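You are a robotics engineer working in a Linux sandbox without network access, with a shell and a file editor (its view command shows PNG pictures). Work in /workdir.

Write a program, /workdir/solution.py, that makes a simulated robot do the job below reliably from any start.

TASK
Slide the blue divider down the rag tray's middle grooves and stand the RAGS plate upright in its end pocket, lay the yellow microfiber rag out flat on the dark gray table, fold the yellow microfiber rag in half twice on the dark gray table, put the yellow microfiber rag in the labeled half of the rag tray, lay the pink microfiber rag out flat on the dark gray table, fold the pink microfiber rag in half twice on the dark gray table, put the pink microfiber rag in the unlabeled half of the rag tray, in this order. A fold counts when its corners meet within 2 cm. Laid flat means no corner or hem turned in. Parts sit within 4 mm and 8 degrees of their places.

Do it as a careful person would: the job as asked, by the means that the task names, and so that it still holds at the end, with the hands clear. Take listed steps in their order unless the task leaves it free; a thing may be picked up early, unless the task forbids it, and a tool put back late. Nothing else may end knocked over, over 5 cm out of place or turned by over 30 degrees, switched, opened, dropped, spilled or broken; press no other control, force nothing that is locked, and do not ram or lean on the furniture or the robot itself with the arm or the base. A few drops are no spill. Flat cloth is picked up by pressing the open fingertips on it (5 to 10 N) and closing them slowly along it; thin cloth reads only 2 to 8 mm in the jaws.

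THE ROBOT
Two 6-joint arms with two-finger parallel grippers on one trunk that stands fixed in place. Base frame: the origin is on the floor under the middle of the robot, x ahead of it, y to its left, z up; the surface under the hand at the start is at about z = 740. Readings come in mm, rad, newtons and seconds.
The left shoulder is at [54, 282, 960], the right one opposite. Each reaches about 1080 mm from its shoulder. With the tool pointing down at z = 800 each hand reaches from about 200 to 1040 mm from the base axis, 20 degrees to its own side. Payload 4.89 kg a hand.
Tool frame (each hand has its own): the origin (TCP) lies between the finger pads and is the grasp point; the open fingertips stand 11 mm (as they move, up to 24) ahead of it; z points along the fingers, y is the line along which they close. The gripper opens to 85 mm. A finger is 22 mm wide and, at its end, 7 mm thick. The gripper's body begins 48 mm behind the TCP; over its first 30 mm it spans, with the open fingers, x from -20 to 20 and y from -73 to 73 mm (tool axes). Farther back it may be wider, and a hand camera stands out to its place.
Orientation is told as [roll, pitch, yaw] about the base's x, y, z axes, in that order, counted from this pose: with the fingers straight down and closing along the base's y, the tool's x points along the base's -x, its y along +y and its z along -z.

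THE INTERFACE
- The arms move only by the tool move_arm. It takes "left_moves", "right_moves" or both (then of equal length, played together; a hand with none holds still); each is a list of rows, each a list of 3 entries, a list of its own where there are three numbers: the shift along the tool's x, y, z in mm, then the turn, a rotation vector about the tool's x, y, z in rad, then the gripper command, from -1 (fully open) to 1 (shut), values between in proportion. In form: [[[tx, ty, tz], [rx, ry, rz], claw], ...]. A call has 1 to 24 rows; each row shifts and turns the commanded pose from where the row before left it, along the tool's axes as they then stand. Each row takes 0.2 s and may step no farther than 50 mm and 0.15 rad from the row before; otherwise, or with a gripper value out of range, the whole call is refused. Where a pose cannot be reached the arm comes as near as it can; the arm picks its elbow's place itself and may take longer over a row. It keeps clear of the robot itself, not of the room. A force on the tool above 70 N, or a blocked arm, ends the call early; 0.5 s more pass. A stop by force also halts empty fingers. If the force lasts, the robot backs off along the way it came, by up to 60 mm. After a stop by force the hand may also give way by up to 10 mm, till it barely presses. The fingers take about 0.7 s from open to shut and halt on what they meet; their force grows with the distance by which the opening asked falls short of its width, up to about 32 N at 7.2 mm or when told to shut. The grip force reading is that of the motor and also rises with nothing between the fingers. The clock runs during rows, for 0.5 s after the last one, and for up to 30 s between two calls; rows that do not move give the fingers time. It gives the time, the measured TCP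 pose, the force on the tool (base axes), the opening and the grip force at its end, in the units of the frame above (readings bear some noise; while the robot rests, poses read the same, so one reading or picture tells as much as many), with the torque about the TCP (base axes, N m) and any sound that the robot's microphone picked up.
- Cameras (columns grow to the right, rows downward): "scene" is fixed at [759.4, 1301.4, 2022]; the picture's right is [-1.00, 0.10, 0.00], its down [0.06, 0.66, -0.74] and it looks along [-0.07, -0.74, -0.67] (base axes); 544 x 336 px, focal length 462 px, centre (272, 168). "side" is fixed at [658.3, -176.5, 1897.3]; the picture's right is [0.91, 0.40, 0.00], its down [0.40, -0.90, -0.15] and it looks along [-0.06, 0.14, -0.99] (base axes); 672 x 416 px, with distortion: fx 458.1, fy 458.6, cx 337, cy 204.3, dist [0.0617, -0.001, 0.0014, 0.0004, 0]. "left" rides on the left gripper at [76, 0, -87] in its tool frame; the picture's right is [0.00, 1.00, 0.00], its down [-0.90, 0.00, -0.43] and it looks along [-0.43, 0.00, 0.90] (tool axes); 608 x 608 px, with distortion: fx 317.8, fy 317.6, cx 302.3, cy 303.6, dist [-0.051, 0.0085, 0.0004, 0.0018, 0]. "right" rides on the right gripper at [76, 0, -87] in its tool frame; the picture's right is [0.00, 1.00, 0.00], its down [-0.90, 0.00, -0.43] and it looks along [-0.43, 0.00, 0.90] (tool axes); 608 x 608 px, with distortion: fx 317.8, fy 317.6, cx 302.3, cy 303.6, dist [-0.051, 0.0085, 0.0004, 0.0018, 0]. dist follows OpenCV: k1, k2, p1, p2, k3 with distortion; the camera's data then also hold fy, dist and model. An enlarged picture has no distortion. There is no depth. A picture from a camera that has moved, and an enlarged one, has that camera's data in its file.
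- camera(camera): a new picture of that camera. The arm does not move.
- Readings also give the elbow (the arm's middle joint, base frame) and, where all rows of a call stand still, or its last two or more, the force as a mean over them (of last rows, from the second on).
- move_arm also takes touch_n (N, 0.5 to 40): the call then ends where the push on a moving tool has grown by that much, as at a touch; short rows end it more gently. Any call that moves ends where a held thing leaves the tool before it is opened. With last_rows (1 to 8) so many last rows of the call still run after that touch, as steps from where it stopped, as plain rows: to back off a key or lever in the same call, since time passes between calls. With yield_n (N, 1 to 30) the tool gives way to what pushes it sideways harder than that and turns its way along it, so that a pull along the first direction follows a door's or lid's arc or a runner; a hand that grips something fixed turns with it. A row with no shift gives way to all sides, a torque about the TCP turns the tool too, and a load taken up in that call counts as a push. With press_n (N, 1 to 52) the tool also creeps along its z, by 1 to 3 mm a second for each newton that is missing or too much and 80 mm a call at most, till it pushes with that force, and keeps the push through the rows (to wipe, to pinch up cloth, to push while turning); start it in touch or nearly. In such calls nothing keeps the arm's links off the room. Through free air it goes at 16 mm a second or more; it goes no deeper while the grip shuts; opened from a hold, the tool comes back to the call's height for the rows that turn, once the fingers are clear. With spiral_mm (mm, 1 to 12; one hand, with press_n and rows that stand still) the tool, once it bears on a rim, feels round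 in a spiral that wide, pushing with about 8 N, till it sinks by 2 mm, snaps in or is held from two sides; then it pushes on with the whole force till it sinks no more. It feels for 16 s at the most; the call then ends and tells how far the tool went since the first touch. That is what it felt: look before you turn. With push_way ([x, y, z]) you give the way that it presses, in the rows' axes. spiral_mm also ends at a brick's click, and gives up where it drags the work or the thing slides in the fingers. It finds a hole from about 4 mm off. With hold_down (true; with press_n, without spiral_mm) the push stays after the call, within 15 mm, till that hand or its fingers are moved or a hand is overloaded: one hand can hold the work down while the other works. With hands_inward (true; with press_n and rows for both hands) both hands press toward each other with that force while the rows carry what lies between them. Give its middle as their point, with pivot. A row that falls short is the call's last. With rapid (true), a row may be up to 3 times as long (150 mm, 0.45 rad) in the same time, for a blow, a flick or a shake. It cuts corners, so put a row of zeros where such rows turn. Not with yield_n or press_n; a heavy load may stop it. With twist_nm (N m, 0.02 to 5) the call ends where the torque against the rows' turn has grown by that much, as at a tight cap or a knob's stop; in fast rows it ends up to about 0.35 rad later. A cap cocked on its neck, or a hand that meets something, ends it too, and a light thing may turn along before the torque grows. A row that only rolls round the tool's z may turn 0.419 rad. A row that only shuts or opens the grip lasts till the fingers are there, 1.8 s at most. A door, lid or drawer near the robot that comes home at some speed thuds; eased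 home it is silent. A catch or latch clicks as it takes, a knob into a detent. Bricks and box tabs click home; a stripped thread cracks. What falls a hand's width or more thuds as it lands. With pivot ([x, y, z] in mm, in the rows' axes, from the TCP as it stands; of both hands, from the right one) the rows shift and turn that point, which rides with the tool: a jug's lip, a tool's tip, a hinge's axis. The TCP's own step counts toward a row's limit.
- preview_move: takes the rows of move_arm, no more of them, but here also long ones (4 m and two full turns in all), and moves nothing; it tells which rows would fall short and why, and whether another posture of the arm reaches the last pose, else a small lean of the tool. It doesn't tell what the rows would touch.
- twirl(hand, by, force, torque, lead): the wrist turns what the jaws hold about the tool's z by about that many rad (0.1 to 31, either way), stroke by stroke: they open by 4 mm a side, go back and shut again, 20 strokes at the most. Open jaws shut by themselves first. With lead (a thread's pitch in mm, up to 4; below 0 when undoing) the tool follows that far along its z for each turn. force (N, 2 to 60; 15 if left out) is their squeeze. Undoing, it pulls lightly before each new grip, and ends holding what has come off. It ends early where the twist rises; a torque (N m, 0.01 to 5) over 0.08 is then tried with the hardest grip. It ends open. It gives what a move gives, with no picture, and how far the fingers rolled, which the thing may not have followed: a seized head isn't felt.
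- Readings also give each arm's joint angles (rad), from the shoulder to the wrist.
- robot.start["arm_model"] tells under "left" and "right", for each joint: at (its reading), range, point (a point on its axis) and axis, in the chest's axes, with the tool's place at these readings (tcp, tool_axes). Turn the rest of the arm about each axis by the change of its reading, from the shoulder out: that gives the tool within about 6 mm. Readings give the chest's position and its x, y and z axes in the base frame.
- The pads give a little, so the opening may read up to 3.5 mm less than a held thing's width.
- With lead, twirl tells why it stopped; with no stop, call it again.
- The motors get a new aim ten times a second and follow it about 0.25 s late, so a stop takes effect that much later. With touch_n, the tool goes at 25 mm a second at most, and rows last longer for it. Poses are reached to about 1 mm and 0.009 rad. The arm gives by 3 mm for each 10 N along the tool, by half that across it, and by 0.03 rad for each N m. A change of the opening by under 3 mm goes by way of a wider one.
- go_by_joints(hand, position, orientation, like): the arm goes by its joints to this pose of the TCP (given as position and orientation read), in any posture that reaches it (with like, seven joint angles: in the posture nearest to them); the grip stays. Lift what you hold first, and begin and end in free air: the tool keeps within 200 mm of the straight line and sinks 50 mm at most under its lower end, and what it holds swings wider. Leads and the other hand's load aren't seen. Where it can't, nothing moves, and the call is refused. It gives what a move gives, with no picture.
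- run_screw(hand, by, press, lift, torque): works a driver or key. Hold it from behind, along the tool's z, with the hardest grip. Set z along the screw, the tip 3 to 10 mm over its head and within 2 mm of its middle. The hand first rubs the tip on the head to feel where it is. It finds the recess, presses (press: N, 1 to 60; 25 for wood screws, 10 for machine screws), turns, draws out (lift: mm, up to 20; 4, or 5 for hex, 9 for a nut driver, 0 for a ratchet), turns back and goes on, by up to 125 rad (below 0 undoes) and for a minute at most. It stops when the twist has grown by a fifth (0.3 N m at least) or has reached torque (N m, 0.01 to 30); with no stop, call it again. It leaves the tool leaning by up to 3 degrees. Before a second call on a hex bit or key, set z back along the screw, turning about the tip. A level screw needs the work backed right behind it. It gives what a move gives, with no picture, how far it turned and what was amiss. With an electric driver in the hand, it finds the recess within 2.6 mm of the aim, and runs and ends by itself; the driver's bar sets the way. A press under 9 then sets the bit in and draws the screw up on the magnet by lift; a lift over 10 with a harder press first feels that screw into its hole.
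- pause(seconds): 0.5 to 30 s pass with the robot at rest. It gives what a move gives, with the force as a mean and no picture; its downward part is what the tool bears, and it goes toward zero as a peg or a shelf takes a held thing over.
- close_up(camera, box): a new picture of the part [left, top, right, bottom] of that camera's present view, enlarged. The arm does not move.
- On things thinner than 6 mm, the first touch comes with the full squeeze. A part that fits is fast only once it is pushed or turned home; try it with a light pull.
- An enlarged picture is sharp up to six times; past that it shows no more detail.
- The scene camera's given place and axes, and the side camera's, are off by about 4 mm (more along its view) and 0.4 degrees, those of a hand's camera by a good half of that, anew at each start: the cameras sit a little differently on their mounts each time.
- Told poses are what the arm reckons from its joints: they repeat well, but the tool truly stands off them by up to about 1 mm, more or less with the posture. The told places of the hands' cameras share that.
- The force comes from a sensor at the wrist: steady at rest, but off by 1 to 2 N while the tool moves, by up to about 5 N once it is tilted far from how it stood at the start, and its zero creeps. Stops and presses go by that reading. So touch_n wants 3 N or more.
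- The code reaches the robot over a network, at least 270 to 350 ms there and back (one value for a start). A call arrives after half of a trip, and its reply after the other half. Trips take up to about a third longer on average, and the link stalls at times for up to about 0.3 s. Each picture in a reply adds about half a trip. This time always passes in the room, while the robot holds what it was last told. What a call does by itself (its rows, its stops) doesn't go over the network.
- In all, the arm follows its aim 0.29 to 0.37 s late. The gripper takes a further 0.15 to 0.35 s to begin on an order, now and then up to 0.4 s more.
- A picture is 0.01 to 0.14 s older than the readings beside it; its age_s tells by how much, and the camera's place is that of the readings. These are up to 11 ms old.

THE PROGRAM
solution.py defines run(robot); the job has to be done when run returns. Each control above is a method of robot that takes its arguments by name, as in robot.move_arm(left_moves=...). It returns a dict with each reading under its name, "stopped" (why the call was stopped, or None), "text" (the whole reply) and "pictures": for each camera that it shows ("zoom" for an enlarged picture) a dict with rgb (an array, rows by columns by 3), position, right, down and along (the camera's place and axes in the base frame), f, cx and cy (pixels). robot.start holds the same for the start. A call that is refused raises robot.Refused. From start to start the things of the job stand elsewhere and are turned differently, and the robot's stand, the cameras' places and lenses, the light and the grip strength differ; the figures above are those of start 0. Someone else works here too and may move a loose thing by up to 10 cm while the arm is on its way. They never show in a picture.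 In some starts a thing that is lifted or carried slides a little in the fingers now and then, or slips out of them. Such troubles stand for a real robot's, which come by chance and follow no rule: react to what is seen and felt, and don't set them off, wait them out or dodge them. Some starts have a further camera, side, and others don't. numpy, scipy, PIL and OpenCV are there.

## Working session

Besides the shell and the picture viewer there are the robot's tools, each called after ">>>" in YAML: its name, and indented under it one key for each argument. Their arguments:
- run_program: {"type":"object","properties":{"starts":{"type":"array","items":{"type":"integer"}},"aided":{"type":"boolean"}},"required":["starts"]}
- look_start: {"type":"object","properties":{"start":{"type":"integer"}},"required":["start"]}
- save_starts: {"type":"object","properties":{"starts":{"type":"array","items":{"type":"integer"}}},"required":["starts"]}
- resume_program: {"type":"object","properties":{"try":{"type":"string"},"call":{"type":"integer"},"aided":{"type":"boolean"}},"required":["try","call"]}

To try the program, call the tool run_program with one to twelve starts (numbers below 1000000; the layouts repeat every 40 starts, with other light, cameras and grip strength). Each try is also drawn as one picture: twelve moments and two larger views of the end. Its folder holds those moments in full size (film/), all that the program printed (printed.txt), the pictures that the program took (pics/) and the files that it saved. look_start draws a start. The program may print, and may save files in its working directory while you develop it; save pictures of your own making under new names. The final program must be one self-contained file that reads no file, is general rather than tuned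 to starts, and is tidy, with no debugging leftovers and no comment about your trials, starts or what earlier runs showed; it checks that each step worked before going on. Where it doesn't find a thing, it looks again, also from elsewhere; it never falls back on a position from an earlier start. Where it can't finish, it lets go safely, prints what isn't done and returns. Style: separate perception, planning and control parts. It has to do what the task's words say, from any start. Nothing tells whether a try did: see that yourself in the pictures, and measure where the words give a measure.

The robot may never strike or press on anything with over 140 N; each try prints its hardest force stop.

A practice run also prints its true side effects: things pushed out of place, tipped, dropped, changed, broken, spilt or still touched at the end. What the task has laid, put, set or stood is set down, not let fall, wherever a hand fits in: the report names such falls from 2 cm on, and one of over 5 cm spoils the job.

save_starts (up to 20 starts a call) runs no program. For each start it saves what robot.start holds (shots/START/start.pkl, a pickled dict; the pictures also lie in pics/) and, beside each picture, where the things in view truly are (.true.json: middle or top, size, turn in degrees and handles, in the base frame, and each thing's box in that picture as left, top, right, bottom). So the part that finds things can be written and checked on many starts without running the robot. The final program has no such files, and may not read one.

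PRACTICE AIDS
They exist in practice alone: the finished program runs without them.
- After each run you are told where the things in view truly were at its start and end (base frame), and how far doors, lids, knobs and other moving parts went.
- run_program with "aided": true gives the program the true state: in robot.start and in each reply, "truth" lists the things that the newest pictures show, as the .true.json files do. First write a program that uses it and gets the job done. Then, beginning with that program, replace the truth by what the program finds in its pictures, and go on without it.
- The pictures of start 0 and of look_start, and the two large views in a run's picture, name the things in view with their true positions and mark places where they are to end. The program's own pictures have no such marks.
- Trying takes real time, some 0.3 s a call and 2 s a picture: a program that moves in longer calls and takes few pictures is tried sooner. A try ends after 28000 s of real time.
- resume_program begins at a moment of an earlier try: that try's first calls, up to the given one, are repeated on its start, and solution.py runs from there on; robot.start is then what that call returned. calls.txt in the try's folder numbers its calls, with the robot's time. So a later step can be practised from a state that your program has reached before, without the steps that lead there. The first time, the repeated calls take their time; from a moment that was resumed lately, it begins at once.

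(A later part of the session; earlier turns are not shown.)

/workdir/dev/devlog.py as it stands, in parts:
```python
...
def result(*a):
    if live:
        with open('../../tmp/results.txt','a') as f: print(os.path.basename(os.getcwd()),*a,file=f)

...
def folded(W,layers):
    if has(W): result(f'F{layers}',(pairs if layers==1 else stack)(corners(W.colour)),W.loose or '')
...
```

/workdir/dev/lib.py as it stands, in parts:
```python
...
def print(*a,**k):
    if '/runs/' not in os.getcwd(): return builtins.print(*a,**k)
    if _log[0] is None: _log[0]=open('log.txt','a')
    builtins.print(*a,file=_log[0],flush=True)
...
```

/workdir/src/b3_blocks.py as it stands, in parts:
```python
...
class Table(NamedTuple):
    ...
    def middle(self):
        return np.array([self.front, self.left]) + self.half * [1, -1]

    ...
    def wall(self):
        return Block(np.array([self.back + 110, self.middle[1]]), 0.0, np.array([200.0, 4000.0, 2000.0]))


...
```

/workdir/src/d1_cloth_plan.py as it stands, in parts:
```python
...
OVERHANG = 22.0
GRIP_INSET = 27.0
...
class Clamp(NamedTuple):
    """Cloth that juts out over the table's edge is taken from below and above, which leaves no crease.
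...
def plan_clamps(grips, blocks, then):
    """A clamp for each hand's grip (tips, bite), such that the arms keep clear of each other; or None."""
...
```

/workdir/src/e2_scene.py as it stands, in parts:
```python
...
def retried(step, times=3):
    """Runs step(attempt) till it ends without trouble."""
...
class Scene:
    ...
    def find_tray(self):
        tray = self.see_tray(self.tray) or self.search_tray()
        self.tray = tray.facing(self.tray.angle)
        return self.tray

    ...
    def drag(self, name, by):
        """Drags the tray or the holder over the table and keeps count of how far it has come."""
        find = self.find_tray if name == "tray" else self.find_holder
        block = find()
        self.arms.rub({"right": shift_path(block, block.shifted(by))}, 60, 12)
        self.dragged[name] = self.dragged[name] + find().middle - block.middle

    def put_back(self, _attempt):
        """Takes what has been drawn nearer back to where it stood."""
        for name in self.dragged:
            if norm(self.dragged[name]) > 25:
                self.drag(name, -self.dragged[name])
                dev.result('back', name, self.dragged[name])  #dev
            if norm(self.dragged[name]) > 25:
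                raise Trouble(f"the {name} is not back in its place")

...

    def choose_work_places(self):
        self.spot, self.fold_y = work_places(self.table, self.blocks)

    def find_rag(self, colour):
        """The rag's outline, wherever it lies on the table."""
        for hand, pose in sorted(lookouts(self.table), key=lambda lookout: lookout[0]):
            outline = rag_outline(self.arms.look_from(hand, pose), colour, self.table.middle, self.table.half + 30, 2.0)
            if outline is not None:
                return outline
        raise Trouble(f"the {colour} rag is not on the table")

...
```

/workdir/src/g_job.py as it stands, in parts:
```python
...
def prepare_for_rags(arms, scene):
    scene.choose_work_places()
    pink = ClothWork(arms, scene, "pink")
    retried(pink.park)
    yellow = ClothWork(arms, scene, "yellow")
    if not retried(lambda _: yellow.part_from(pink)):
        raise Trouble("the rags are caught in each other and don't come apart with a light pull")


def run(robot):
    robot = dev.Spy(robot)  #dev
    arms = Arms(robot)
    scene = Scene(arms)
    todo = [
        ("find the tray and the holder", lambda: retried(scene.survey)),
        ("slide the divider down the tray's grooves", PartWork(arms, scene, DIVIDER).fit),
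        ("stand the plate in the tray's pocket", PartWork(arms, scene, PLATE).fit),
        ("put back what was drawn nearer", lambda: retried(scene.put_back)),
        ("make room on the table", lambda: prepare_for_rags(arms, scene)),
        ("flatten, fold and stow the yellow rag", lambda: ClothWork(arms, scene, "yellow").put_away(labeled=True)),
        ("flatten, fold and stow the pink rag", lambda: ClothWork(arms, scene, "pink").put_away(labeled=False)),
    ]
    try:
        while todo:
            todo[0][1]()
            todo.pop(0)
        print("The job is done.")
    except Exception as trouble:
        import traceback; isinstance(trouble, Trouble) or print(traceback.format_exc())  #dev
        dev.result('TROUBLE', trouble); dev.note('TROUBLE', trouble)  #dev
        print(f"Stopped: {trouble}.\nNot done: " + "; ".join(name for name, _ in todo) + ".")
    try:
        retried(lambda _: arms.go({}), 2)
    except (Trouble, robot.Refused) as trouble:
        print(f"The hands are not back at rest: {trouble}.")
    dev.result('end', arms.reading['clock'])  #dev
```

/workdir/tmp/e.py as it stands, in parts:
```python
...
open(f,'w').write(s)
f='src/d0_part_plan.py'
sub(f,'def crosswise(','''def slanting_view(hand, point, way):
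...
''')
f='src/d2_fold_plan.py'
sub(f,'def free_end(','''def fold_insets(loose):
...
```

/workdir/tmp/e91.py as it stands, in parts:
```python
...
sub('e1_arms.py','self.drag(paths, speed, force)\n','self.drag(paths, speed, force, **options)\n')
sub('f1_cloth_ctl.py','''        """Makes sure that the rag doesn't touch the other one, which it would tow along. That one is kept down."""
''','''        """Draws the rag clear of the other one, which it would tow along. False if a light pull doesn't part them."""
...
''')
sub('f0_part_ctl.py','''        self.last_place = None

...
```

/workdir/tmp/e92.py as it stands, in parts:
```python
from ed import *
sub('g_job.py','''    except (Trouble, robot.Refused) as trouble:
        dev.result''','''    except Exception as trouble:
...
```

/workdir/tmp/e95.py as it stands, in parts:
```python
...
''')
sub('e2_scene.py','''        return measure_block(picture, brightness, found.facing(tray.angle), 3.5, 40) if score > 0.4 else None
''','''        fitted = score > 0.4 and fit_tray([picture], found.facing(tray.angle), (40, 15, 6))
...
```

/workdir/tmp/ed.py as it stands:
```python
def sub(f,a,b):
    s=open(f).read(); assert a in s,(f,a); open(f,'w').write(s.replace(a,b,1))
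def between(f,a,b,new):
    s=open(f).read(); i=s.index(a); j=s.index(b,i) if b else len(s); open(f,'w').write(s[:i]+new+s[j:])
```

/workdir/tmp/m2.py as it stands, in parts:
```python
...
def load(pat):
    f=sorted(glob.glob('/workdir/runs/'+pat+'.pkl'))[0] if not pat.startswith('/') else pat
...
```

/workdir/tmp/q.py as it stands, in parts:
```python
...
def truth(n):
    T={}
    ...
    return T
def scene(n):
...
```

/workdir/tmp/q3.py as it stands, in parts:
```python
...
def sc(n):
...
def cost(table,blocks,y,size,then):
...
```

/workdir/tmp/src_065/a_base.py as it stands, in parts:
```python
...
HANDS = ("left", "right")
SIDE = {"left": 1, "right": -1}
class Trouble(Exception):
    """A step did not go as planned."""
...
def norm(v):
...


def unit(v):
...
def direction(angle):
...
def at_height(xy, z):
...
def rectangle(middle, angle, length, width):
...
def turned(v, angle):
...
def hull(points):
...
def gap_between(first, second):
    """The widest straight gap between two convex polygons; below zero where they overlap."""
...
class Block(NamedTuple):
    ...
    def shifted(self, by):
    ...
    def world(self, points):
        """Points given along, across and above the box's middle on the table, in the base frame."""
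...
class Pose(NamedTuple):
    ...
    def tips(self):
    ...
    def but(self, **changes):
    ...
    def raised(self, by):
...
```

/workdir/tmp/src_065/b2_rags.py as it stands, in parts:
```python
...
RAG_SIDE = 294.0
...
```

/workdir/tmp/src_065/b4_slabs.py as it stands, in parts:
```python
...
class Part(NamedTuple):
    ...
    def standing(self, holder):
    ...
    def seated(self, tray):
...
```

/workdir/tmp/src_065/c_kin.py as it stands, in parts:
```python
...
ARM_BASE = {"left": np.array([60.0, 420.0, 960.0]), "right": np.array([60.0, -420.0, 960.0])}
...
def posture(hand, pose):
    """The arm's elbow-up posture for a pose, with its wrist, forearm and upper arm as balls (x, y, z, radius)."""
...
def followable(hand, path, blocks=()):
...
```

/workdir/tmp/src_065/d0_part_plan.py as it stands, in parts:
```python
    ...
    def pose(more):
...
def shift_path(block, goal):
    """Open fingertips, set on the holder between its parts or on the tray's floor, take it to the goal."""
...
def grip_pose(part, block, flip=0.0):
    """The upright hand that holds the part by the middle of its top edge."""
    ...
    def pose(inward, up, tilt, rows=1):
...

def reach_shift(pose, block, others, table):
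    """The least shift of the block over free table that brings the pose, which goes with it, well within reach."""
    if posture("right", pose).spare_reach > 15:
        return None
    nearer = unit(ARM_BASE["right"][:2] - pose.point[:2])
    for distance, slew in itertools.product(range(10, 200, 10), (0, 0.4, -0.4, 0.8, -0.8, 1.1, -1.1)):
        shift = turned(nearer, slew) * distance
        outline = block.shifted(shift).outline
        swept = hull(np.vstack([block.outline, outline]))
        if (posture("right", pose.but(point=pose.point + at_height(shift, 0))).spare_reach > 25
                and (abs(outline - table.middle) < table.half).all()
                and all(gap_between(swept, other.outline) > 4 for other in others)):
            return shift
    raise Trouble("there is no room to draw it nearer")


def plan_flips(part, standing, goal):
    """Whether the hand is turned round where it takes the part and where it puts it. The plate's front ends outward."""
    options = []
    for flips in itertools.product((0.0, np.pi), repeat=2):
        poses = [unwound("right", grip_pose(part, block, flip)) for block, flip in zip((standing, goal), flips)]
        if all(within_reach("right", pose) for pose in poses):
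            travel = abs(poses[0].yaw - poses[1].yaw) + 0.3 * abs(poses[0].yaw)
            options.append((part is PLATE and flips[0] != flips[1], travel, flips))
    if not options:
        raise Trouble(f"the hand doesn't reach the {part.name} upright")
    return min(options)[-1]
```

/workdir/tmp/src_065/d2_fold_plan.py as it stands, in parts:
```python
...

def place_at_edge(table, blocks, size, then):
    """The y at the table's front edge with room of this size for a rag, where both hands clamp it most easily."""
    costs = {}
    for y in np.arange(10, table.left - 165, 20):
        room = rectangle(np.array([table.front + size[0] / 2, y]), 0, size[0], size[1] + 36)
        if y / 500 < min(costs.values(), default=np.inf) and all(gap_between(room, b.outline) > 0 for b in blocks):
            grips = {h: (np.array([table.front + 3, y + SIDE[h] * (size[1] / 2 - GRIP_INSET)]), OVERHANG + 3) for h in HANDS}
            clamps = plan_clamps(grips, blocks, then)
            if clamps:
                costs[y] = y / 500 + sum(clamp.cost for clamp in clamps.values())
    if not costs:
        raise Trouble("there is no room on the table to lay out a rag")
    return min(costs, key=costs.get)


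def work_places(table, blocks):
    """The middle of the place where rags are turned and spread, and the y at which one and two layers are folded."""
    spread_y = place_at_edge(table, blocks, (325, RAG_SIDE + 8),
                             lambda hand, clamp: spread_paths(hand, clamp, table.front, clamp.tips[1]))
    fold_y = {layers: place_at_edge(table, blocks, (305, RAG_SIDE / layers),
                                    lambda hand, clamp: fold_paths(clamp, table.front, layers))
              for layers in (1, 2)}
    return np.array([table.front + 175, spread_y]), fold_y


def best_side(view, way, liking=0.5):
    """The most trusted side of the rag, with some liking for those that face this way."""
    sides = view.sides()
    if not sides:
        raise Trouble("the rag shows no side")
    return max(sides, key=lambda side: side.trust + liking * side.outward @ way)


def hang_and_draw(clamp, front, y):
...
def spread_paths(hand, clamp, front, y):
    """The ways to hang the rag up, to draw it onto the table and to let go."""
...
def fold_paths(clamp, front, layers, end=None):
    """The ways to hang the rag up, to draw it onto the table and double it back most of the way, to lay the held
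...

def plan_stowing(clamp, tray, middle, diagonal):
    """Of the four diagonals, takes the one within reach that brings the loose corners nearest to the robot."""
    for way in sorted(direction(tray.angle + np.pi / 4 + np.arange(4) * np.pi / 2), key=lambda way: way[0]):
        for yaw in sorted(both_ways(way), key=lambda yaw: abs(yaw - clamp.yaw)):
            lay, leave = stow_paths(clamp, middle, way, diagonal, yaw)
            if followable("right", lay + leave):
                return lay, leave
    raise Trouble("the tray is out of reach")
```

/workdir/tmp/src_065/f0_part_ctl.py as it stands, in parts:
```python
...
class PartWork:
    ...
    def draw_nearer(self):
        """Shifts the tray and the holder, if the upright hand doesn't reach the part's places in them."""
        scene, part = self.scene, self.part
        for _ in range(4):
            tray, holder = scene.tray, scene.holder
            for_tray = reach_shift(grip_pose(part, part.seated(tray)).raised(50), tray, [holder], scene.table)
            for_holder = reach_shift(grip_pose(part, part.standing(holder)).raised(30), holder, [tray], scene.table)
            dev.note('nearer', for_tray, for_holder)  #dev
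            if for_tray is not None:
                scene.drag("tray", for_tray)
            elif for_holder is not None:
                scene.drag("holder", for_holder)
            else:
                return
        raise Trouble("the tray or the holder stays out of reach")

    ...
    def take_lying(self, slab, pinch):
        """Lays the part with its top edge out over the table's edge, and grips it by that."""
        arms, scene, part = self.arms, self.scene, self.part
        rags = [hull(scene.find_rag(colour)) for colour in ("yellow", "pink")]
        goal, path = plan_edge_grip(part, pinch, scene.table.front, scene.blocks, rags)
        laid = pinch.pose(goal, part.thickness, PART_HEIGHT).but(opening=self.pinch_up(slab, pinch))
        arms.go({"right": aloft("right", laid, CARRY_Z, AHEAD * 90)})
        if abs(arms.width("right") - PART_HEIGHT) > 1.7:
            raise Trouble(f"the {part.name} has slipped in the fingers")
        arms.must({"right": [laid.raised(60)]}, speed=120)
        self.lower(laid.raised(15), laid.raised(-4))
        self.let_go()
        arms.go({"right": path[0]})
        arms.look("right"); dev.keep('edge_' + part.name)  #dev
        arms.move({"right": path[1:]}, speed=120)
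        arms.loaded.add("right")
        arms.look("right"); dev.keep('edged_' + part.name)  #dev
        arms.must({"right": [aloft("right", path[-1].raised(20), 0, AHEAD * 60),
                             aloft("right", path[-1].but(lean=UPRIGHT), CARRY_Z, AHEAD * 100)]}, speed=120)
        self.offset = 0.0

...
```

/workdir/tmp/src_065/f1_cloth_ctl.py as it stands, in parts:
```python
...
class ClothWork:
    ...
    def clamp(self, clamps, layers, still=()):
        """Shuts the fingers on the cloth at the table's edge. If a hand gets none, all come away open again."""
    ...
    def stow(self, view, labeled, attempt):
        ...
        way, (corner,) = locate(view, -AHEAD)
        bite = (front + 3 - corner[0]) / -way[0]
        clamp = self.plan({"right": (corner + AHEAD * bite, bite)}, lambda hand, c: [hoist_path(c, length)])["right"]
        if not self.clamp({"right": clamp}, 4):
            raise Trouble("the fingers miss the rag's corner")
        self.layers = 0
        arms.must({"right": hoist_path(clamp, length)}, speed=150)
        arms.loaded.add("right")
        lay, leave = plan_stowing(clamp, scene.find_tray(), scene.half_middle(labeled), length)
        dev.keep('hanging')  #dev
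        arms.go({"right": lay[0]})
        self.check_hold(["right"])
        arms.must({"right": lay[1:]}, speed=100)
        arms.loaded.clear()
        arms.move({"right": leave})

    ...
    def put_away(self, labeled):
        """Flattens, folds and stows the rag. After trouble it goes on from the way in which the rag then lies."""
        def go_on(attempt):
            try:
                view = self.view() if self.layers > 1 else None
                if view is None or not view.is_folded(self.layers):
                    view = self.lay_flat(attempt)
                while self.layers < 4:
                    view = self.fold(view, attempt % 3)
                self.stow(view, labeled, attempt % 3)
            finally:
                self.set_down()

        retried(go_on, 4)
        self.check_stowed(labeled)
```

View /workdir/v/a.png

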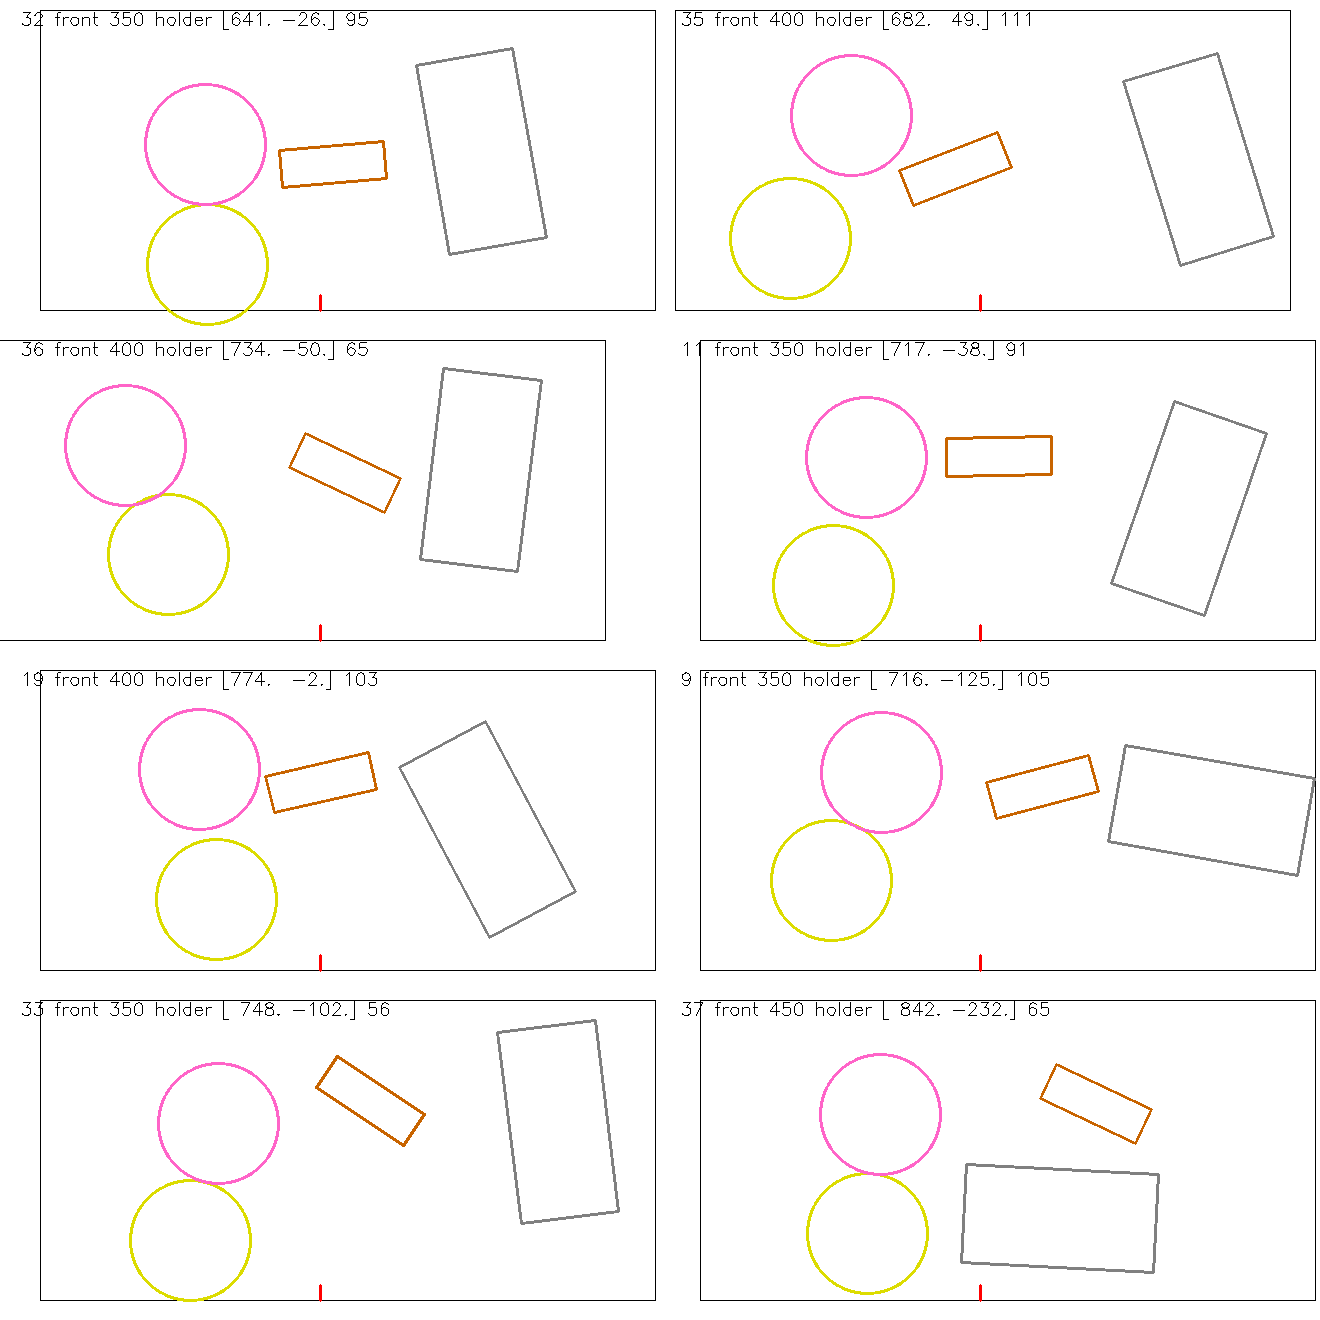

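```bash
cd /workdir; grep -n "CAMERA_AHEAD =" src/*; grep -n "class Table" -A28 src/b*; cat > tmp/e96.py <<'E'
from ed import *
between('d0_part_plan.py','def reach_shift','def plan_flips','''def free_shift(block, shift, outlines, table):
    """Whether the block stays on the table and meets none of these outlines on its way."""
    goal = block.shifted(shift).outline
    swept = hull(np.vstack([block.outline, goal]))
    return (abs(goal - table.middle) < table.half).all() and all(gap_between(swept, other) > 4 for other in outlines)


def reach_shift(pose, block, other, table):
    """The least shift of the block that brings the pose, which goes with it, well within reach and off the wall."""
    def spare(shift):
        moved = pose.but(point=pose.point + at_height(shift, 0))
        return min(posture("right", moved).spare_reach, table.back - 80 - moved.point[0])

    if spare(np.zeros(2)) > 15:
        return None
    nearer = unit(ARM_BASE["right"][:2] - pose.point[:2])
    for distance, slew in itertools.product(range(10, 200, 10), (0, 0.4, -0.4, 0.8, -0.8, 1.1, -1.1)):
        shift = turned(nearer, slew) * distance
        if spare(shift) > 25 and free_shift(block, shift, [other.outline], table):
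            return shift
    raise Trouble("there is no room to draw it nearer")


''')
sub('f0_part_ctl.py','tray, [holder], scene.table)','tray, holder, scene.table)')
sub('f0_part_ctl.py','holder, [tray], scene.table)','holder, tray, scene.table)')
sub('f0_part_ctl.py',"if the upright hand doesn't reach the part's places in them","if the upright hand doesn't get at the part's places in them")
sub('d2_fold_plan.py','def best_side','''def clearing_shift(holder, outlines, table):
    """A shift that takes the holder out of the room before the robot, past these outlines. None if it is out, or stuck."""
    def gap(shift):
        return gap_between(holder.shifted(shift).outline, rectangle(np.array([table.front + 172, 90]), 0, 345, 340))

    shifts = [direction(way) * distance for way in np.linspace(0.3, -1.5, 10) for distance in range(0, 260, 15)]
    shifts = [shift for shift in shifts if gap(shift) > 0 and holder.middle[0] + shift[0] < table.back - 135
              and free_shift(holder, shift, outlines, table)]
    return None if gap(np.zeros(2)) > 0 else min(shifts, key=lambda s: norm(s) - 3 * min(gap(s), 60), default=None)


def best_side''')
sub('d2_fold_plan.py','def plan_stowing(clamp, tray, middle, diagonal):','def plan_stowing(clamp, tray, wall, middle, diagonal):')
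sub('d2_fold_plan.py','followable("right", lay + leave)','followable("right", lay + leave, [wall])')
sub('f1_cloth_ctl.py','plan_stowing(clamp, scene.find_tray(), scene.half_middle','plan_stowing(clamp, scene.find_tray(), scene.table.wall, scene.half_middle')
sub('f1_cloth_ctl.py','retried(go_on, 4)','retried(go_on, 6)')
sub('e2_scene.py','''    def choose_work_places(self):
''','''    def choose_work_places(self, _attempt):
        """Chooses where the rags are spread and folded. The empty holder is first pushed out of the way."""
        outlines = [self.tray.outline]
        if clearing_shift(self.holder, outlines, self.table) is not None:
            outlines += [hull(self.find_rag(colour)) for colour in RAG_COLOURS]
            shift = clearing_shift(self.holder, outlines, self.table)
            dev.result('clear', shift)  #dev
            if shift is not None:
                self.drag("holder", shift)
''')
sub('e2_scene.py','Takes what has been drawn nearer back','Takes what has been shifted back')
sub('g_job.py','    scene.choose_work_places()','    retried(scene.choose_work_places)')
sub('g_job.py','''put_away(labeled=False)),
''','''put_away(labeled=False)),
        ("put back what was pushed aside", lambda: retried(scene.put_back)),
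''')
sub('f0_part_ctl.py','for colour in ("yellow", "pink")]','for colour in RAG_COLOURS]')
E
cd src; PYTHONPATH=../tmp python3 ../tmp/e96.py; cat b2_rags.py; cat b1_pictures.py
```

```text
src/b4_slabs.py:6:CAMERA_AHEAD = 76.0
src/b3_blocks.py:11:class Table(NamedTuple):
src/b3_blocks.py-12-    front: float
src/b3_blocks.py-13-    left: float
src/b3_blocks.py-14-    half = TABLE_SIZE / 2
src/b3_blocks.py-15-
src/b3_blocks.py-16-    @property
src/b3_blocks.py-17-    def back(self):
src/b3_blocks.py-18-        return self.front + TABLE_SIZE[0]
src/b3_blocks.py-19-
src/b3_blocks.py-20-    @property
src/b3_blocks.py-21-    def middle(self):
src/b3_blocks.py-22-        return np.array([self.front, self.left]) + self.half * [1, -1]
src/b3_blocks.py-23-
src/b3_blocks.py-24-    @property
src/b3_blocks.py-25-    def wall(self):
src/b3_blocks.py-26-        return Block(np.array([self.back + 110, self.middle[1]]), 0.0, np.array([200.0, 4000.0, 2000.0]))
src/b3_blocks.py-27-
src/b3_blocks.py-28-
src/b3_blocks.py-29-def brightness(rgb):
src/b3_blocks.py-30-    return rgb.astype(np.float32).mean(-1)
src/b3_blocks.py-31-
src/b3_blocks.py-32-
src/b3_blocks.py-33-def darkness(rgb):
src/b3_blocks.py-34-    return -brightness(rgb)
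src/b3_blocks.py-35-
src/b3_blocks.py-36-
src/b3_blocks.py-37-def light_strokes(rgb):
src/b3_blocks.py-38-    """How much brighter thin lines are than what is round them, glare and all, but not on wood or rags."""
src/b3_blocks.py-39-    strokes = cv2.morphologyEx(cv2.GaussianBlur(brightness(rgb), (0, 0), 0.6), cv2.MORPH_TOPHAT, np.ones((13, 13)))


# ---------------------------------------------------------------- perception: rags

RAG_SIDE = 294.0


class Corner(NamedTuple):
    """A point of a rag's outline; trust tells how much it looks like one of the rag's own corners."""
    index: int
    point: np.ndarray
    trust: float


class Side(NamedTuple):
    """The outline from one corner to another, with the cloth on its left."""
    first: Corner
    second: Corner
    points: np.ndarray
    hem: float

    @property
    def chord(self):
        return self.second.point - self.first.point

    @property
    def outward(self):
        return -across(unit(self.chord))

    @property
    def inward(self):
        """At each end, the way into the cloth along the rag's diagonal."""
        return (turned(unit(self.points[30] - self.points[6]), np.pi / 4),
                turned(unit(self.points[-30] - self.points[-6]), -np.pi / 4))

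    @property
    def bulge(self):
        return abs((self.points - self.first.point) @ across(unit(self.chord))).max()

    @property
    def belly(self):
        """How far the side bulges outward."""
        return ((self.points - self.first.point) @ self.outward).max()

    @property
    def trust(self):
        return self.first.trust + self.second.trust + 1.5 * self.hem - abs(len(self.points) - RAG_SIDE + 15) / 110


def evenly_spaced(outline):
    """A closed outline, smoothed, turning left, with a point for each mm."""
    outline = ndimage.gaussian_filter1d(outline, 2, axis=0, mode="wrap")
    if cv2.contourArea(outline.astype(np.float32), True) < 0:
        outline = outline[::-1]
    run = np.cumsum(norm(outline - np.roll(outline, 1, 0)))
    return np.stack([np.interp(np.arange(run[-1]), run, outline[:, i], period=run[-1]) for i in (0, 1)], -1)


def fit_line(points):
    """The line (a, b, c) with a x + b y + c = 0 through most of the points."""
    dx, dy, x, y = cv2.fitLine(np.asarray(points, np.float32), cv2.DIST_L1, 0, 0.01, 0.01).ravel()
    return np.array([-dy, dx, dy * x - dx * y], float)


def side_lengths(corners):
    return norm(np.roll(corners, -1, 0) - corners)


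def rag_outline(picture, colour, middle, half, grain):
    top = TopView(picture, middle, half, grain=grain)
    pixels = largest_outline(colour_mask(top.rgb, colour))
    if pixels is None or cv2.contourArea(pixels) * grain ** 2 < 4000:
        return None
    return evenly_spaced(top.world(pixels))


class RagView:
    """A rag as a hand's camera sees it from above."""

    def __init__(self, picture, colour, middle, half=300):
        self.picture, self.colour = picture, colour
        self.outline = rag_outline(picture, colour, middle, half, 0.5)
        if self.outline is None:
            raise Trouble(f"the {colour} rag is not in view")
        self.area = cv2.contourArea(self.outline.astype(np.float32))
        moments = cv2.moments(self.outline.astype(np.float32))
        self.centroid = np.array([moments["m10"], moments["m01"]]) / moments["m00"]
        self.hem = self._hem()

    def _hem(self):
        """For each point of the outline, how clearly the hem, which is of a richer colour, runs along it (0 to 1)."""
        inward = across(unit(np.roll(self.outline, -3, 0) - np.roll(self.outline, 3, 0)))

        def paleness(depths):
            colours = self.picture.colours(at_height(self.outline + inward * depths[:, None, None], TABLE_Z + 2))
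            colours = ndimage.gaussian_filter1d(colours.mean(0) + 1.0, 3, axis=0, mode="wrap")
            return np.log(colours.min(1) / colours.max(1))

        return np.clip((paleness(np.arange(6.5, 13, 0.5)) - paleness(np.arange(2, 4, 0.5)) - 0.01) / 0.05, 0, 1)

    def stretch(self, first, last):
        return np.arange(first, last) % len(self.outline)

    def corners(self):
        before, after = self.outline - np.roll(self.outline, 13, 0), np.roll(self.outline, -13, 0) - self.outline
        bend = wrap(heading(after) - heading(before))
        found = []
        for i in np.flatnonzero((bend == ndimage.maximum_filter1d(bend, 25, mode="wrap")) & (bend > 0.6)):
            arms = self.stretch(i - 27, i - 4)[::-1], self.stretch(i + 5, i + 28)
            ways = [unit(self.outline[arm[-4]] - self.outline[arm[0]]) for arm in arms]
            angle = np.arccos(ways[0] @ ways[1])
            sharp = np.clip((bend[i] / (np.pi - angle) - 0.7) / 0.2, 0, 1)
            square = np.exp(-((angle - np.pi / 2) / 0.45) ** 2)
            hems = [self.hem[arm].mean() for arm in arms]
            trust = square * (0.5 + 0.5 * sharp) * (0.2 + 0.3 * max(hems) + 0.5 * min(hems))
            found.append(Corner(i, self.outline[i], trust))
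        return found

    def sides(self):
        """Stretches of the outline from corner to corner, those most like a side of the rag first."""
        found = []
        for a, b in itertools.permutations(self.corners(), 2):
            between = self.stretch(a.index, a.index + (b.index - a.index) % len(self.outline))
            if 140 < len(between) < 380 and norm(a.point - b.point) > 110:
                found.append(Side(a, b, self.outline[between], self.hem[between].mean()))
        return sorted(found, key=lambda side: -side.trust)

    def frame(self, way=-AHEAD):
        """Where the outline's four sides meet: near right, far right, far left, near left, as seen from this way."""
        corners = cv2.boxPoints(cv2.minAreaRect(self.outline.astype(np.float32))).astype(float)
        for _ in range(2):
            lines = []
            for a, b in zip(np.roll(corners, 1, 0), corners):
                along = unit(b - a)
                share = (self.outline - a) @ along / norm(b - a)
                near = (abs(share - 0.5) < 0.35) & (abs((self.outline - a) @ across(along)) < 40)
                lines.append(fit_line(self.outline[near] if near.sum() > 20 else [a, b]))
            meets = np.cross(lines, np.roll(lines, -1, 0))
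            if abs(meets[:, 2]).min() > 0.5:
                corners = meets[:, :2] / meets[:, 2:]
        corners = corners[np.argsort(heading(corners - corners.mean(0)))]
        return np.roll(corners, -np.argmax(corners @ turned(way, np.pi / 4)), 0)

    def missing(self, corners):
        """How far the outline stays from each of these corners."""
        return norm(self.outline - corners[:, None]).min(1)

    def is_square(self):
        """Whether the rag shows its whole square with its hem, but perhaps for the corners."""
        return (side_lengths(self.frame()).min() > 0.95 * RAG_SIDE and self.area > 0.92 * RAG_SIDE ** 2
                and self.hem.mean() > 0.8)

    def is_flat(self):
        frame = self.frame()  #dev
        dev.note('flat?', side_lengths(frame), self.missing(frame), round(self.area / RAG_SIDE ** 2, 3), round(self.hem.mean(), 2))  #dev
        return self.is_square() and self.area > 0.97 * RAG_SIDE ** 2 and self.missing(self.frame()).max() < 8

    def is_folded(self, layers, slack=10.0):
        """Whether the outline is that of so many layers on each other, with no more than this missing at a corner."""
        frame = self.frame()
        excess = np.sort(side_lengths(frame)) - RAG_SIDE / np.array([2, 2, layers / 2, layers / 2])
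        dev.note('folded?', side_lengths(frame), self.missing(frame), round(self.area * layers / RAG_SIDE ** 2, 3))  #dev
        return abs(excess).max() < 18 and self.missing(frame).max() < slack and self.area * layers > 0.92 * RAG_SIDE ** 2


def closest_approach(first, second):
    """The point at which two outlines come closest, and the gap there."""
    gaps = norm(first[:, None] - second)
    i, j = np.unravel_index(gaps.argmin(), gaps.shape)
    return (first[i] + second[j]) / 2, gaps[i, j]


def corner_rise(picture, colour, corner, along, outward):
    """How far a side's end seems to jut out, in a slanting view from within the rag: about as far as it stands up."""
    outline = rag_outline(picture, colour, corner + along * 40, 75, 0.5)
    if outline is None:
        return 0.0
    run, out = (outline - corner) @ along, (outline - corner) @ outward
    straight, end = (out > -25) & (abs(run - 65) < 28), (out > -25) & (run < 37)
    if min(straight.sum(), end.sum()) < 20:
        return 0.0
    return (out - np.polyval(np.polyfit(run[straight], out[straight], 1), run))[end].max()


# ---------------------------------------------------------------- perception: pictures

class Picture:
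    """A picture with its camera's model."""

    def __init__(self, data):
        self.rgb = np.ascontiguousarray(data["rgb"])
        self.eye = np.array(data["position"], float)
        self.axes = unit([data["right"], data["down"], data["along"]])
        self.focal = np.array([data["f"], data.get("fy", data["f"])], float)
        self.centre = np.array([data["cx"], data["cy"]], float)
        self.dist = np.array(data.get("dist", np.zeros(5)), float)
        self.size = np.array(self.rgb.shape[1::-1])

    def corrected(self, fix):
        """The picture with its camera shifted (mm) and turned (rad) along its own axes."""
        other = copy.copy(self)
        other.eye, other.axes = self.eye + fix[:3] @ self.axes, turn(fix[3:]) @ self.axes
        return other

    def _distorted(self, flat):
        k1, k2, p1, p2, k3 = self.dist
        x, y = flat[..., 0], flat[..., 1]
        r = np.minimum(x * x + y * y, 3)
        gain = 1 + r * (k1 + r * (k2 + r * k3))
        return np.stack([x * gain + 2 * p1 * x * y + p2 * (r + 2 * x * x),
                         y * gain + p1 * (r + 2 * y * y) + 2 * p2 * x * y], -1)

    def pixels(self, points):
        seen = (np.asarray(points, float) - self.eye) @ self.axes.T
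        return self.centre + self.focal * self._distorted(seen[..., :2] / np.maximum(seen[..., 2:], 1e-3))

    def rays(self, pixels):
        flat = wanted = (np.asarray(pixels, float) - self.centre) / self.focal
        for _ in range(6):
            flat = flat + wanted - self._distorted(flat)
        return at_height(flat, 1.0) @ self.axes

    def on_level(self, pixels, z):
        rays = self.rays(pixels)
        return self.eye[:2] + rays[..., :2] * ((z - self.eye[2]) / rays[..., 2:])

    def shows(self, points):
        pixels = self.pixels(points)
        return ((pixels > 3) & (pixels < self.size - 4)).all(-1)

    def colours(self, points, image=None):
        pixels = self.pixels(points).astype(np.float32)
        return cv2.remap(self.rgb if image is None else image, pixels[..., 0], pixels[..., 1], cv2.INTER_LINEAR)

    def box_round(self, points):
        pixels = self.pixels(points)
        half = min(np.ptp(pixels, axis=0).max(), self.size.min()) / 2
        middle = np.clip(box_middle(pixels), half, self.size - half)
        return [*(middle - half), *(middle + half)]


class TopView:
    """A picture redrawn as a map of one level, with +x up and +y to the left."""

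    def __init__(self, picture, middle, half, z=TABLE_Z + 2, grain=1.0):
        self.middle, self.grain = np.array(middle[:2], float), grain
        self.half = np.ceil(np.broadcast_to(half, 2) / grain)
        rows, columns = np.mgrid[:2 * self.half[0], :2 * self.half[1]]
        self.points = self.world(np.stack([columns, rows], -1))
        self.rgb = picture.colours(at_height(self.points, z))
        self.shown = picture.shows(at_height(self.points, z))

    def world(self, pixels):
        return self.middle - (np.asarray(pixels, float)[..., ::-1] - self.half) * self.grain
    def pixel(self, points): return (self.half - (np.asarray(points, float)[..., :2] - self.middle) / self.grain)[..., ::-1]  #dev


def colour_mask(rgb, colour):
    r, g, b = np.moveaxis(cv2.GaussianBlur(rgb, (0, 0), 0.7).astype(np.float32) + 4, -1, 0)
    if colour == "yellow":
        return (b < 0.56 * g) & (g > 0.78 * r) & (g < 1.2 * r) & (g > 30)
    return (g < 0.78 * r) & (b > 1.02 * g) & (r > 40)


def largest_outline(mask):
    closed = cv2.morphologyEx(mask.astype(np.uint8), cv2.MORPH_CLOSE, np.ones((3, 3)))
    contours, _ = cv2.findContours(closed, cv2.RETR_EXTERNAL, cv2.CHAIN_APPROX_NONE)
    return max(contours, key=cv2.contourArea)[:, 0] if contours else None
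```

```bash
cd /workdir; cat > tmp/e97.py <<'E'
from ed import *
sub('b2_rags.py','RAG_SIDE = 294.0\n','RAG_COLOURS = ("yellow", "pink")\nRAG_SIDE = 294.0\n')
E
cd src; PYTHONPATH=../tmp python3 ../tmp/e97.py; cd ../tmp; cat > q5.py <<'E'
from q3 import *
import q,time
def one(n):
    table,tray,holder=sc(n); f=table.front
    T=q.truth(n) if n>=30 else {t['name']:t for t in pickle.load(open(f'/workdir/shots/{n%40}/truth.pkl','rb'))}
    out=[n]
    for part in (L.DIVIDER,L.PLATE):
        for pose,b,o in ((L.grip_pose(part,part.seated(tray)).raised(50),tray,holder),(L.grip_pose(part,part.standing(holder)).raised(30),holder,tray)):
            try: s=L.reach_shift(pose,b,o,table); out.append('-' if s is None else s.round())
            except L.Trouble as e: out.append('NOROOM')
            if table.back-pose.point[0]<100: out.append('wall%d'%(table.back-pose.point[0]))
    s=L.clearing_shift(holder,[tray.outline],table); out+=['| clear',s if s is None else s.round()]
    if s is not None:
        try: L.shift_path(holder,holder.shifted(s))
        except L.Trouble: out.append('UNREACH')
        t=time.time(); blocks=[tray,holder.shifted(s),table.wall]
        spot,fy=L.work_places(table,blocks); out+=[spot,fy,cost(table,blocks,spot[1],302,lambda h,c:L.spread_paths(h,c,f,c.tips[1])),round(time.time()-t)]
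    for lab in (95,-95):
        try: L.plan_stowing(L.Clamp(0,30,1.57,0,0.7,0),tray,table.wall,tray.world([lab,0,0])[:2],205)
        except L.Trouble: out.append('NOSTOW%d'%lab)
    return ' '.join(map(str,out))
if __name__=='__main__':
  with mp.Pool(2) as p:
    for r in p.imap(one,[*range(30,40),*range(20)]): print(r,flush=True)
E
time python3 q5.py
```

```text
30 - - - - | clear [ 66. -36.] [625.  30.] {1: np.float64(30.0), 2: np.float64(10.0)} [0.0, 0.0] 6
31 - - - - | clear [45.  4.] [525.  10.] {1: np.float64(10.0), 2: np.float64(30.0)} [0.0, 0.0] 6
32 - - [-20.  -3.] wall91 - | clear [164.  16.] [525.  10.] {1: np.float64(10.0), 2: np.float64(30.0)} [0.0, 0.0] 6
33 - - [-60.   2.] wall50 - | clear None
34 - - - - | clear [149. -15.] [625.  30.] {1: np.float64(30.0), 2: np.float64(10.0)} [0.0, 0.0] 7
35 - - - - | clear [179. -18.] [575.  30.] {1: np.float64(10.0), 2: np.float64(10.0)} [0.0, 0.0] 7
36 - - - - | clear [105. -58.] [575.  30.] {1: np.float64(10.0), 2: np.float64(10.0)} [0.0, 0.0] 7
37 - - - - | clear None
38 - - - - | clear [  11. -150.] [725.  30.] {1: np.float64(30.0), 2: np.float64(10.0)} [0.0, 0.0] 6
39 - - - - | clear [186.  58.] UNREACH [725.  10.] {1: np.float64(10.0), 2: np.float64(10.0)} [0.0, 0.0] 5
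0 - - - - | clear None
1 - - - - | clear None
2 - - - - | clear None
3 - [-45. -22.] - - | clear [60.  6.] [675.  10.] {1: np.float64(10.0), 2: np.float64(10.0)} [0.0, 0.0] 4
4 - - - - | clear [75. -7.] [625.  30.] {1: np.float64(30.0), 2: np.float64(10.0)} [0.0, 0.0] 7
5 - - - - | clear None
6 - - - - | clear [132. -72.] [725.  10.] {1: np.float64(10.0), 2: np.float64(10.0)} [0.0, 0.0] 6
7 - - - - | clear None
8 - - - - | clear [143. -44.] [675.  10.] {1: np.float64(10.0), 2: np.float64(10.0)} [0.0, 0.0] 5
9 - - - - | clear [90. -9.] [525.  10.] {1: np.float64(10.0), 2: np.float64(30.0)} [0.0, 0.0] 6
10 - [-20.  -4.] - - | clear None
11 - - - - | clear [75. -7.] [525.  10.] {1: np.float64(10.0), 2: np.float64(30.0)} [0.0, 0.0] 6
12 - [-26. -15.] - - | clear None
13 - - - - | clear [   7. -105.] [675.  30.] {1: np.float64(10.0), 2: np.float64(10.0)} [0.0, 0.0] 5
14 - - - - | clear [ 75. -94.] [575.  30.] {1: np.float64(10.0), 2: np.float64(10.0)} [0.0, 0.0] 7
15 - [-27. -13.] - - | clear None
16 - - - - | clear None
17 - - [-89.  16.] wall86 - | clear [ 66. -36.] [675.  10.] {1: np.float64(10.0), 2: np.float64(10.0)} [0.0, 0.0] 5
18 - [-25. -16.] - - | clear [90. -9.] [625.  50.] {1: np.float64(50.0), 2: np.float64(10.0)} [0.0, 0.0] 6
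19 - - - - | clear [90. -9.] [575.  30.] {1: np.float64(10.0), 2: np.float64(10.0)} [0.0, 0.0] 7
real	0m59.518s
user	1m52.158s
sys	0m0.103s
```

```bash
cd /workdir/tmp; cat > q6.py <<'E'
from q3 import *
import q,time
def best(table,blocks,size,then):
    y=L.place_at_edge(table,blocks,size,then)
    g={h:(np.array([table.front+3,y+L.SIDE[h]*(size[1]/2-L.GRIP_INSET)]),L.OVERHANG+3) for h in L.HANDS}
    c=L.plan_clamps(g,blocks,then); return f"y{y:.0f} {sum(x.cost for x in c.values()):.2f} {[round(float(x.splay),2) for x in c.values()]}"
def one(n):
    table,tray,holder=sc(n); f=table.front; blocks=[tray,holder,table.wall]
    return ' | '.join([f'{n} f{f:.0f}',best(table,blocks,(325,302),lambda h,c:L.spread_paths(h,c,f,c.tips[1]))]+[best(table,blocks,(305,294/l),lambda h,c:L.fold_paths(c,f,l)) for l in (1,2)])
if __name__=='__main__':
  with mp.Pool(2) as p:
    for r in p.imap(one,[30,31,32,34,35,36,37,38,39,3,4,6,8,9,11,13,14,17,18,19,0,1]): print(r,flush=True)
E
time python3 q6.py
```

```text
30 f450 | y130 0.05 [0.0, 0.0] | y70 0.05 [0.0, 0.0] | y10 0.50 [0.1, -0.1]
31 f350 | y10 0.00 [0.0, 0.0] | y10 0.00 [0.0, 0.0] | y30 0.45 [0.1, -0.1]
32 f350 | y330 1.60 [0.8, 0.0] | y330 1.60 [0.8, 0.0] | y190 1.30 [-0.15, -0.3]
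34 f450 | y210 0.25 [0.0, 0.0] | y210 0.20 [0.0, 0.0] | y130 0.45 [0.1, -0.1]
35 f400 | y330 1.75 [0.8, 0.0] | y330 1.65 [0.8, 0.0] | y290 2.15 [0.8, -0.1]
36 f400 | y210 0.90 [-0.3, 0.0] | y150 0.50 [-0.15, 0.0] | y70 0.45 [0.1, -0.1]
37 f450 | y210 0.25 [0.0, 0.0] | y210 0.20 [0.0, 0.0] | y130 0.45 [0.1, -0.1]
38 f550 | y190 0.25 [0.0, 0.0] | y190 0.15 [0.0, 0.0] | y110 0.50 [0.1, -0.1]
39 f550 | y290 0.60 [0.0, -0.15] | y290 0.30 [0.0, 0.0] | y210 0.65 [0.1, -0.1]
3 f500 | y10 0.20 [0.0, -0.1] | y10 0.00 [0.0, 0.0] | y10 0.40 [0.1, -0.1]
4 f450 | y210 0.25 [0.0, 0.0] | y190 0.20 [0.0, 0.0] | y130 0.45 [0.1, -0.1]
6 f550 | y210 0.25 [0.0, 0.0] | y190 0.15 [0.0, 0.0] | y130 0.50 [0.1, -0.1]
8 f500 | y270 0.30 [0.0, 0.0] | y250 0.15 [0.0, 0.0] | y170 0.50 [0.1, -0.1]
9 f350 | y150 0.85 [-0.3, 0.0] | y150 0.85 [-0.3, 0.0] | y70 0.45 [0.1, -0.1]
11 f350 | y330 1.60 [0.8, 0.0] | y10 0.00 [0.0, 0.0] | y30 0.45 [0.1, -0.1]
13 f500 | y130 0.00 [0.0, 0.0] | y130 0.00 [0.0, 0.0] | y50 0.40 [0.1, -0.1]
14 f400 | y150 0.50 [-0.15, 0.0] | y130 0.25 [0.0, 0.0] | y70 0.45 [0.1, -0.1]
17 f500 | y150 0.05 [0.0, 0.0] | y50 0.00 [0.0, 0.0] | y10 0.40 [0.1, -0.1]
18 f450 | y350 0.60 [0.0, 0.0] | y50 0.05 [0.0, 0.0] | y10 0.50 [0.1, -0.1]
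19 f400 | y270 1.20 [-0.45, 0.0] | y10 0.05 [0.0, 0.0] | y10 0.50 [0.1, -0.1]
0 f400 | y110 0.20 [0.0, 0.0] | y110 0.20 [0.0, 0.0] | y30 0.50 [0.1, -0.1]
1 f400 | y30 0.05 [0.0, 0.0] | y10 0.05 [0.0, 0.0] | y10 0.50 [0.1, -0.1]
real	2m22.464s
user	4m24.965s
sys	0m0.092s
```

```bash
cd /workdir; cat > tmp/e98.py <<'E'
from ed import *
sub('d0_part_plan.py','table.back - 80 - moved.point[0]','table.back - 68 - moved.point[0]')
sub('d0_part_plan.py','''    return (abs(goal - table.middle) < table.half).all() and all(gap_between(swept, other) > 4 for other in outlines)
''','''    return ((abs(goal - table.middle) < table.half).all()
            and all(gap_between(swept, other) > min(4, gap_between(block.outline, other) - 1) for other in outlines))
''')
between('d2_fold_plan.py','def place_at_edge','def clearing_shift','''def place_at_edge(table, blocks, size, then):
    """The y at the table's front edge with room of this size for a rag, where both hands clamp it most easily.

    Returns it with the clamps' cost, or None and infinity."""
    best, least = None, np.inf
    for y in np.arange(10, table.left - 165, 20):
        room = rectangle(np.array([table.front + size[0] / 2, y]), 0, size[0], size[1] + 36)
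        if (best is None or (y - best) / 500 < least) and all(gap_between(room, b.outline) > 0 for b in blocks):
            grips = {h: (np.array([table.front + 3, y + SIDE[h] * (size[1] / 2 - GRIP_INSET)]), OVERHANG + 3) for h in HANDS}
            clamps = plan_clamps(grips, blocks, then)
            cost = sum(clamp.cost for clamp in clamps.values()) if clamps else np.inf
            if cost + (0 if best is None else (y - best) / 500) < least:
                best, least = y, cost
    return best, least


def spread_place(table, blocks):
    return place_at_edge(table, blocks, (325, RAG_SIDE + 8),
                         lambda hand, clamp: spread_paths(hand, clamp, table.front, clamp.tips[1]))


def work_places(table, blocks):
    """The middle of the place where rags are turned and spread, and the y at which one and two layers are folded."""
    spread_y = spread_place(table, blocks)[0]
    fold_y = {layers: place_at_edge(table, blocks, (305, RAG_SIDE / layers),
                                    lambda hand, clamp: fold_paths(clamp, table.front, layers))[0]
              for layers in (1, 2)}
    if None in (spread_y, *fold_y.values()):
        raise Trouble("there is no room on the table to lay out a rag")
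    return np.array([table.front + 175, spread_y]), fold_y


''')
between('d2_fold_plan.py','def clearing_shift','def best_side','''def clearing_shift(holder, outlines, table):
    """A short shift that takes the holder out of the room before the robot, past these outlines; or None."""
    def gap(shift):
        return gap_between(holder.shifted(shift).outline, rectangle(np.array([table.front + 172, 90]), 0, 345, 340))

    shifts = [direction(way) * distance for way in np.linspace(0.3, -1.5, 10) for distance in range(30, 260, 15)]
    shifts = [shift for shift in shifts if gap(shift) > 0 and holder.middle[0] + shift[0] < min(table.back - 135, 930)
              and free_shift(holder, shift, outlines, table)]
    return min(shifts, key=lambda shift: norm(shift) - 3 * min(gap(shift), 60), default=None)


''')
between('e2_scene.py','    def choose_work_places','        self.spot, self.fold_y = work','''    def choose_work_places(self, attempt):
        """Chooses where the rags are spread and folded. The empty holder is pushed aside if it cramps the hands."""
        if attempt < 2 and spread_place(self.table, self.blocks)[1] > 0.7:
            rags = [hull(self.find_rag(colour)) for colour in RAG_COLOURS]
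            shift = clearing_shift(self.holder, [self.tray.outline, *rags], self.table)
            dev.result('clear', shift)  #dev
            if shift is not None:
                self.drag("holder", shift)
''')
E
cd src; PYTHONPATH=../tmp python3 ../tmp/e98.py; cd ../tmp; cat > q7.py <<'E'
from q3 import *
def one(n):
    table,tray,holder=sc(n); blocks=[tray,holder,table.wall]
    y,c=L.spread_place(table,blocks); out=[n,y,round(c,2)]
    if c>0.7:
        s=L.clearing_shift(holder,[tray.outline],table); out+=[s]
        if s is not None: out+=[L.work_places(table,[tray,holder.shifted(s),table.wall])]
    return out
if __name__=='__main__':
  with mp.Pool(2) as p:
    for r in p.imap(one,[30,32,35,36,39,18,19,0]): print(r,flush=True)
E
time python3 q7.py; cd ..; ls runs | grep 067
```

```text
[30, np.float64(130.0), np.float64(0.05)]
[32, np.float64(330.0), np.float64(1.6), array([164.18,  16.47]), (array([525.,  10.]), {1: np.float64(10.0), 2: np.float64(30.0)})]
[35, np.float64(330.0), np.float64(1.75), array([179.1 , -17.97]), (array([575.,  30.]), {1: np.float64(10.0), 2: np.float64(10.0)})]
[36, np.float64(210.0), np.float64(0.9), array([105.31, -57.53]), (array([575.,  30.]), {1: np.float64(10.0), 2: np.float64(10.0)})]
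[39, np.float64(290.0), np.float64(0.6)]
[18, np.float64(350.0), np.float64(0.6)]
[19, np.float64(270.0), np.float64(1.2), array([89.55, -8.99]), (array([575.,  30.]), {1: np.float64(10.0), 2: np.float64(10.0)})]
[0, np.float64(110.0), np.float64(0.2)]
067_start30
067_start31
067_start32
067_start33
067_start34
067_start35
067_start36
067_start37
067_start38
067_start39
real	0m34.758s
user	0m59.340s
sys	0m0.111s
```

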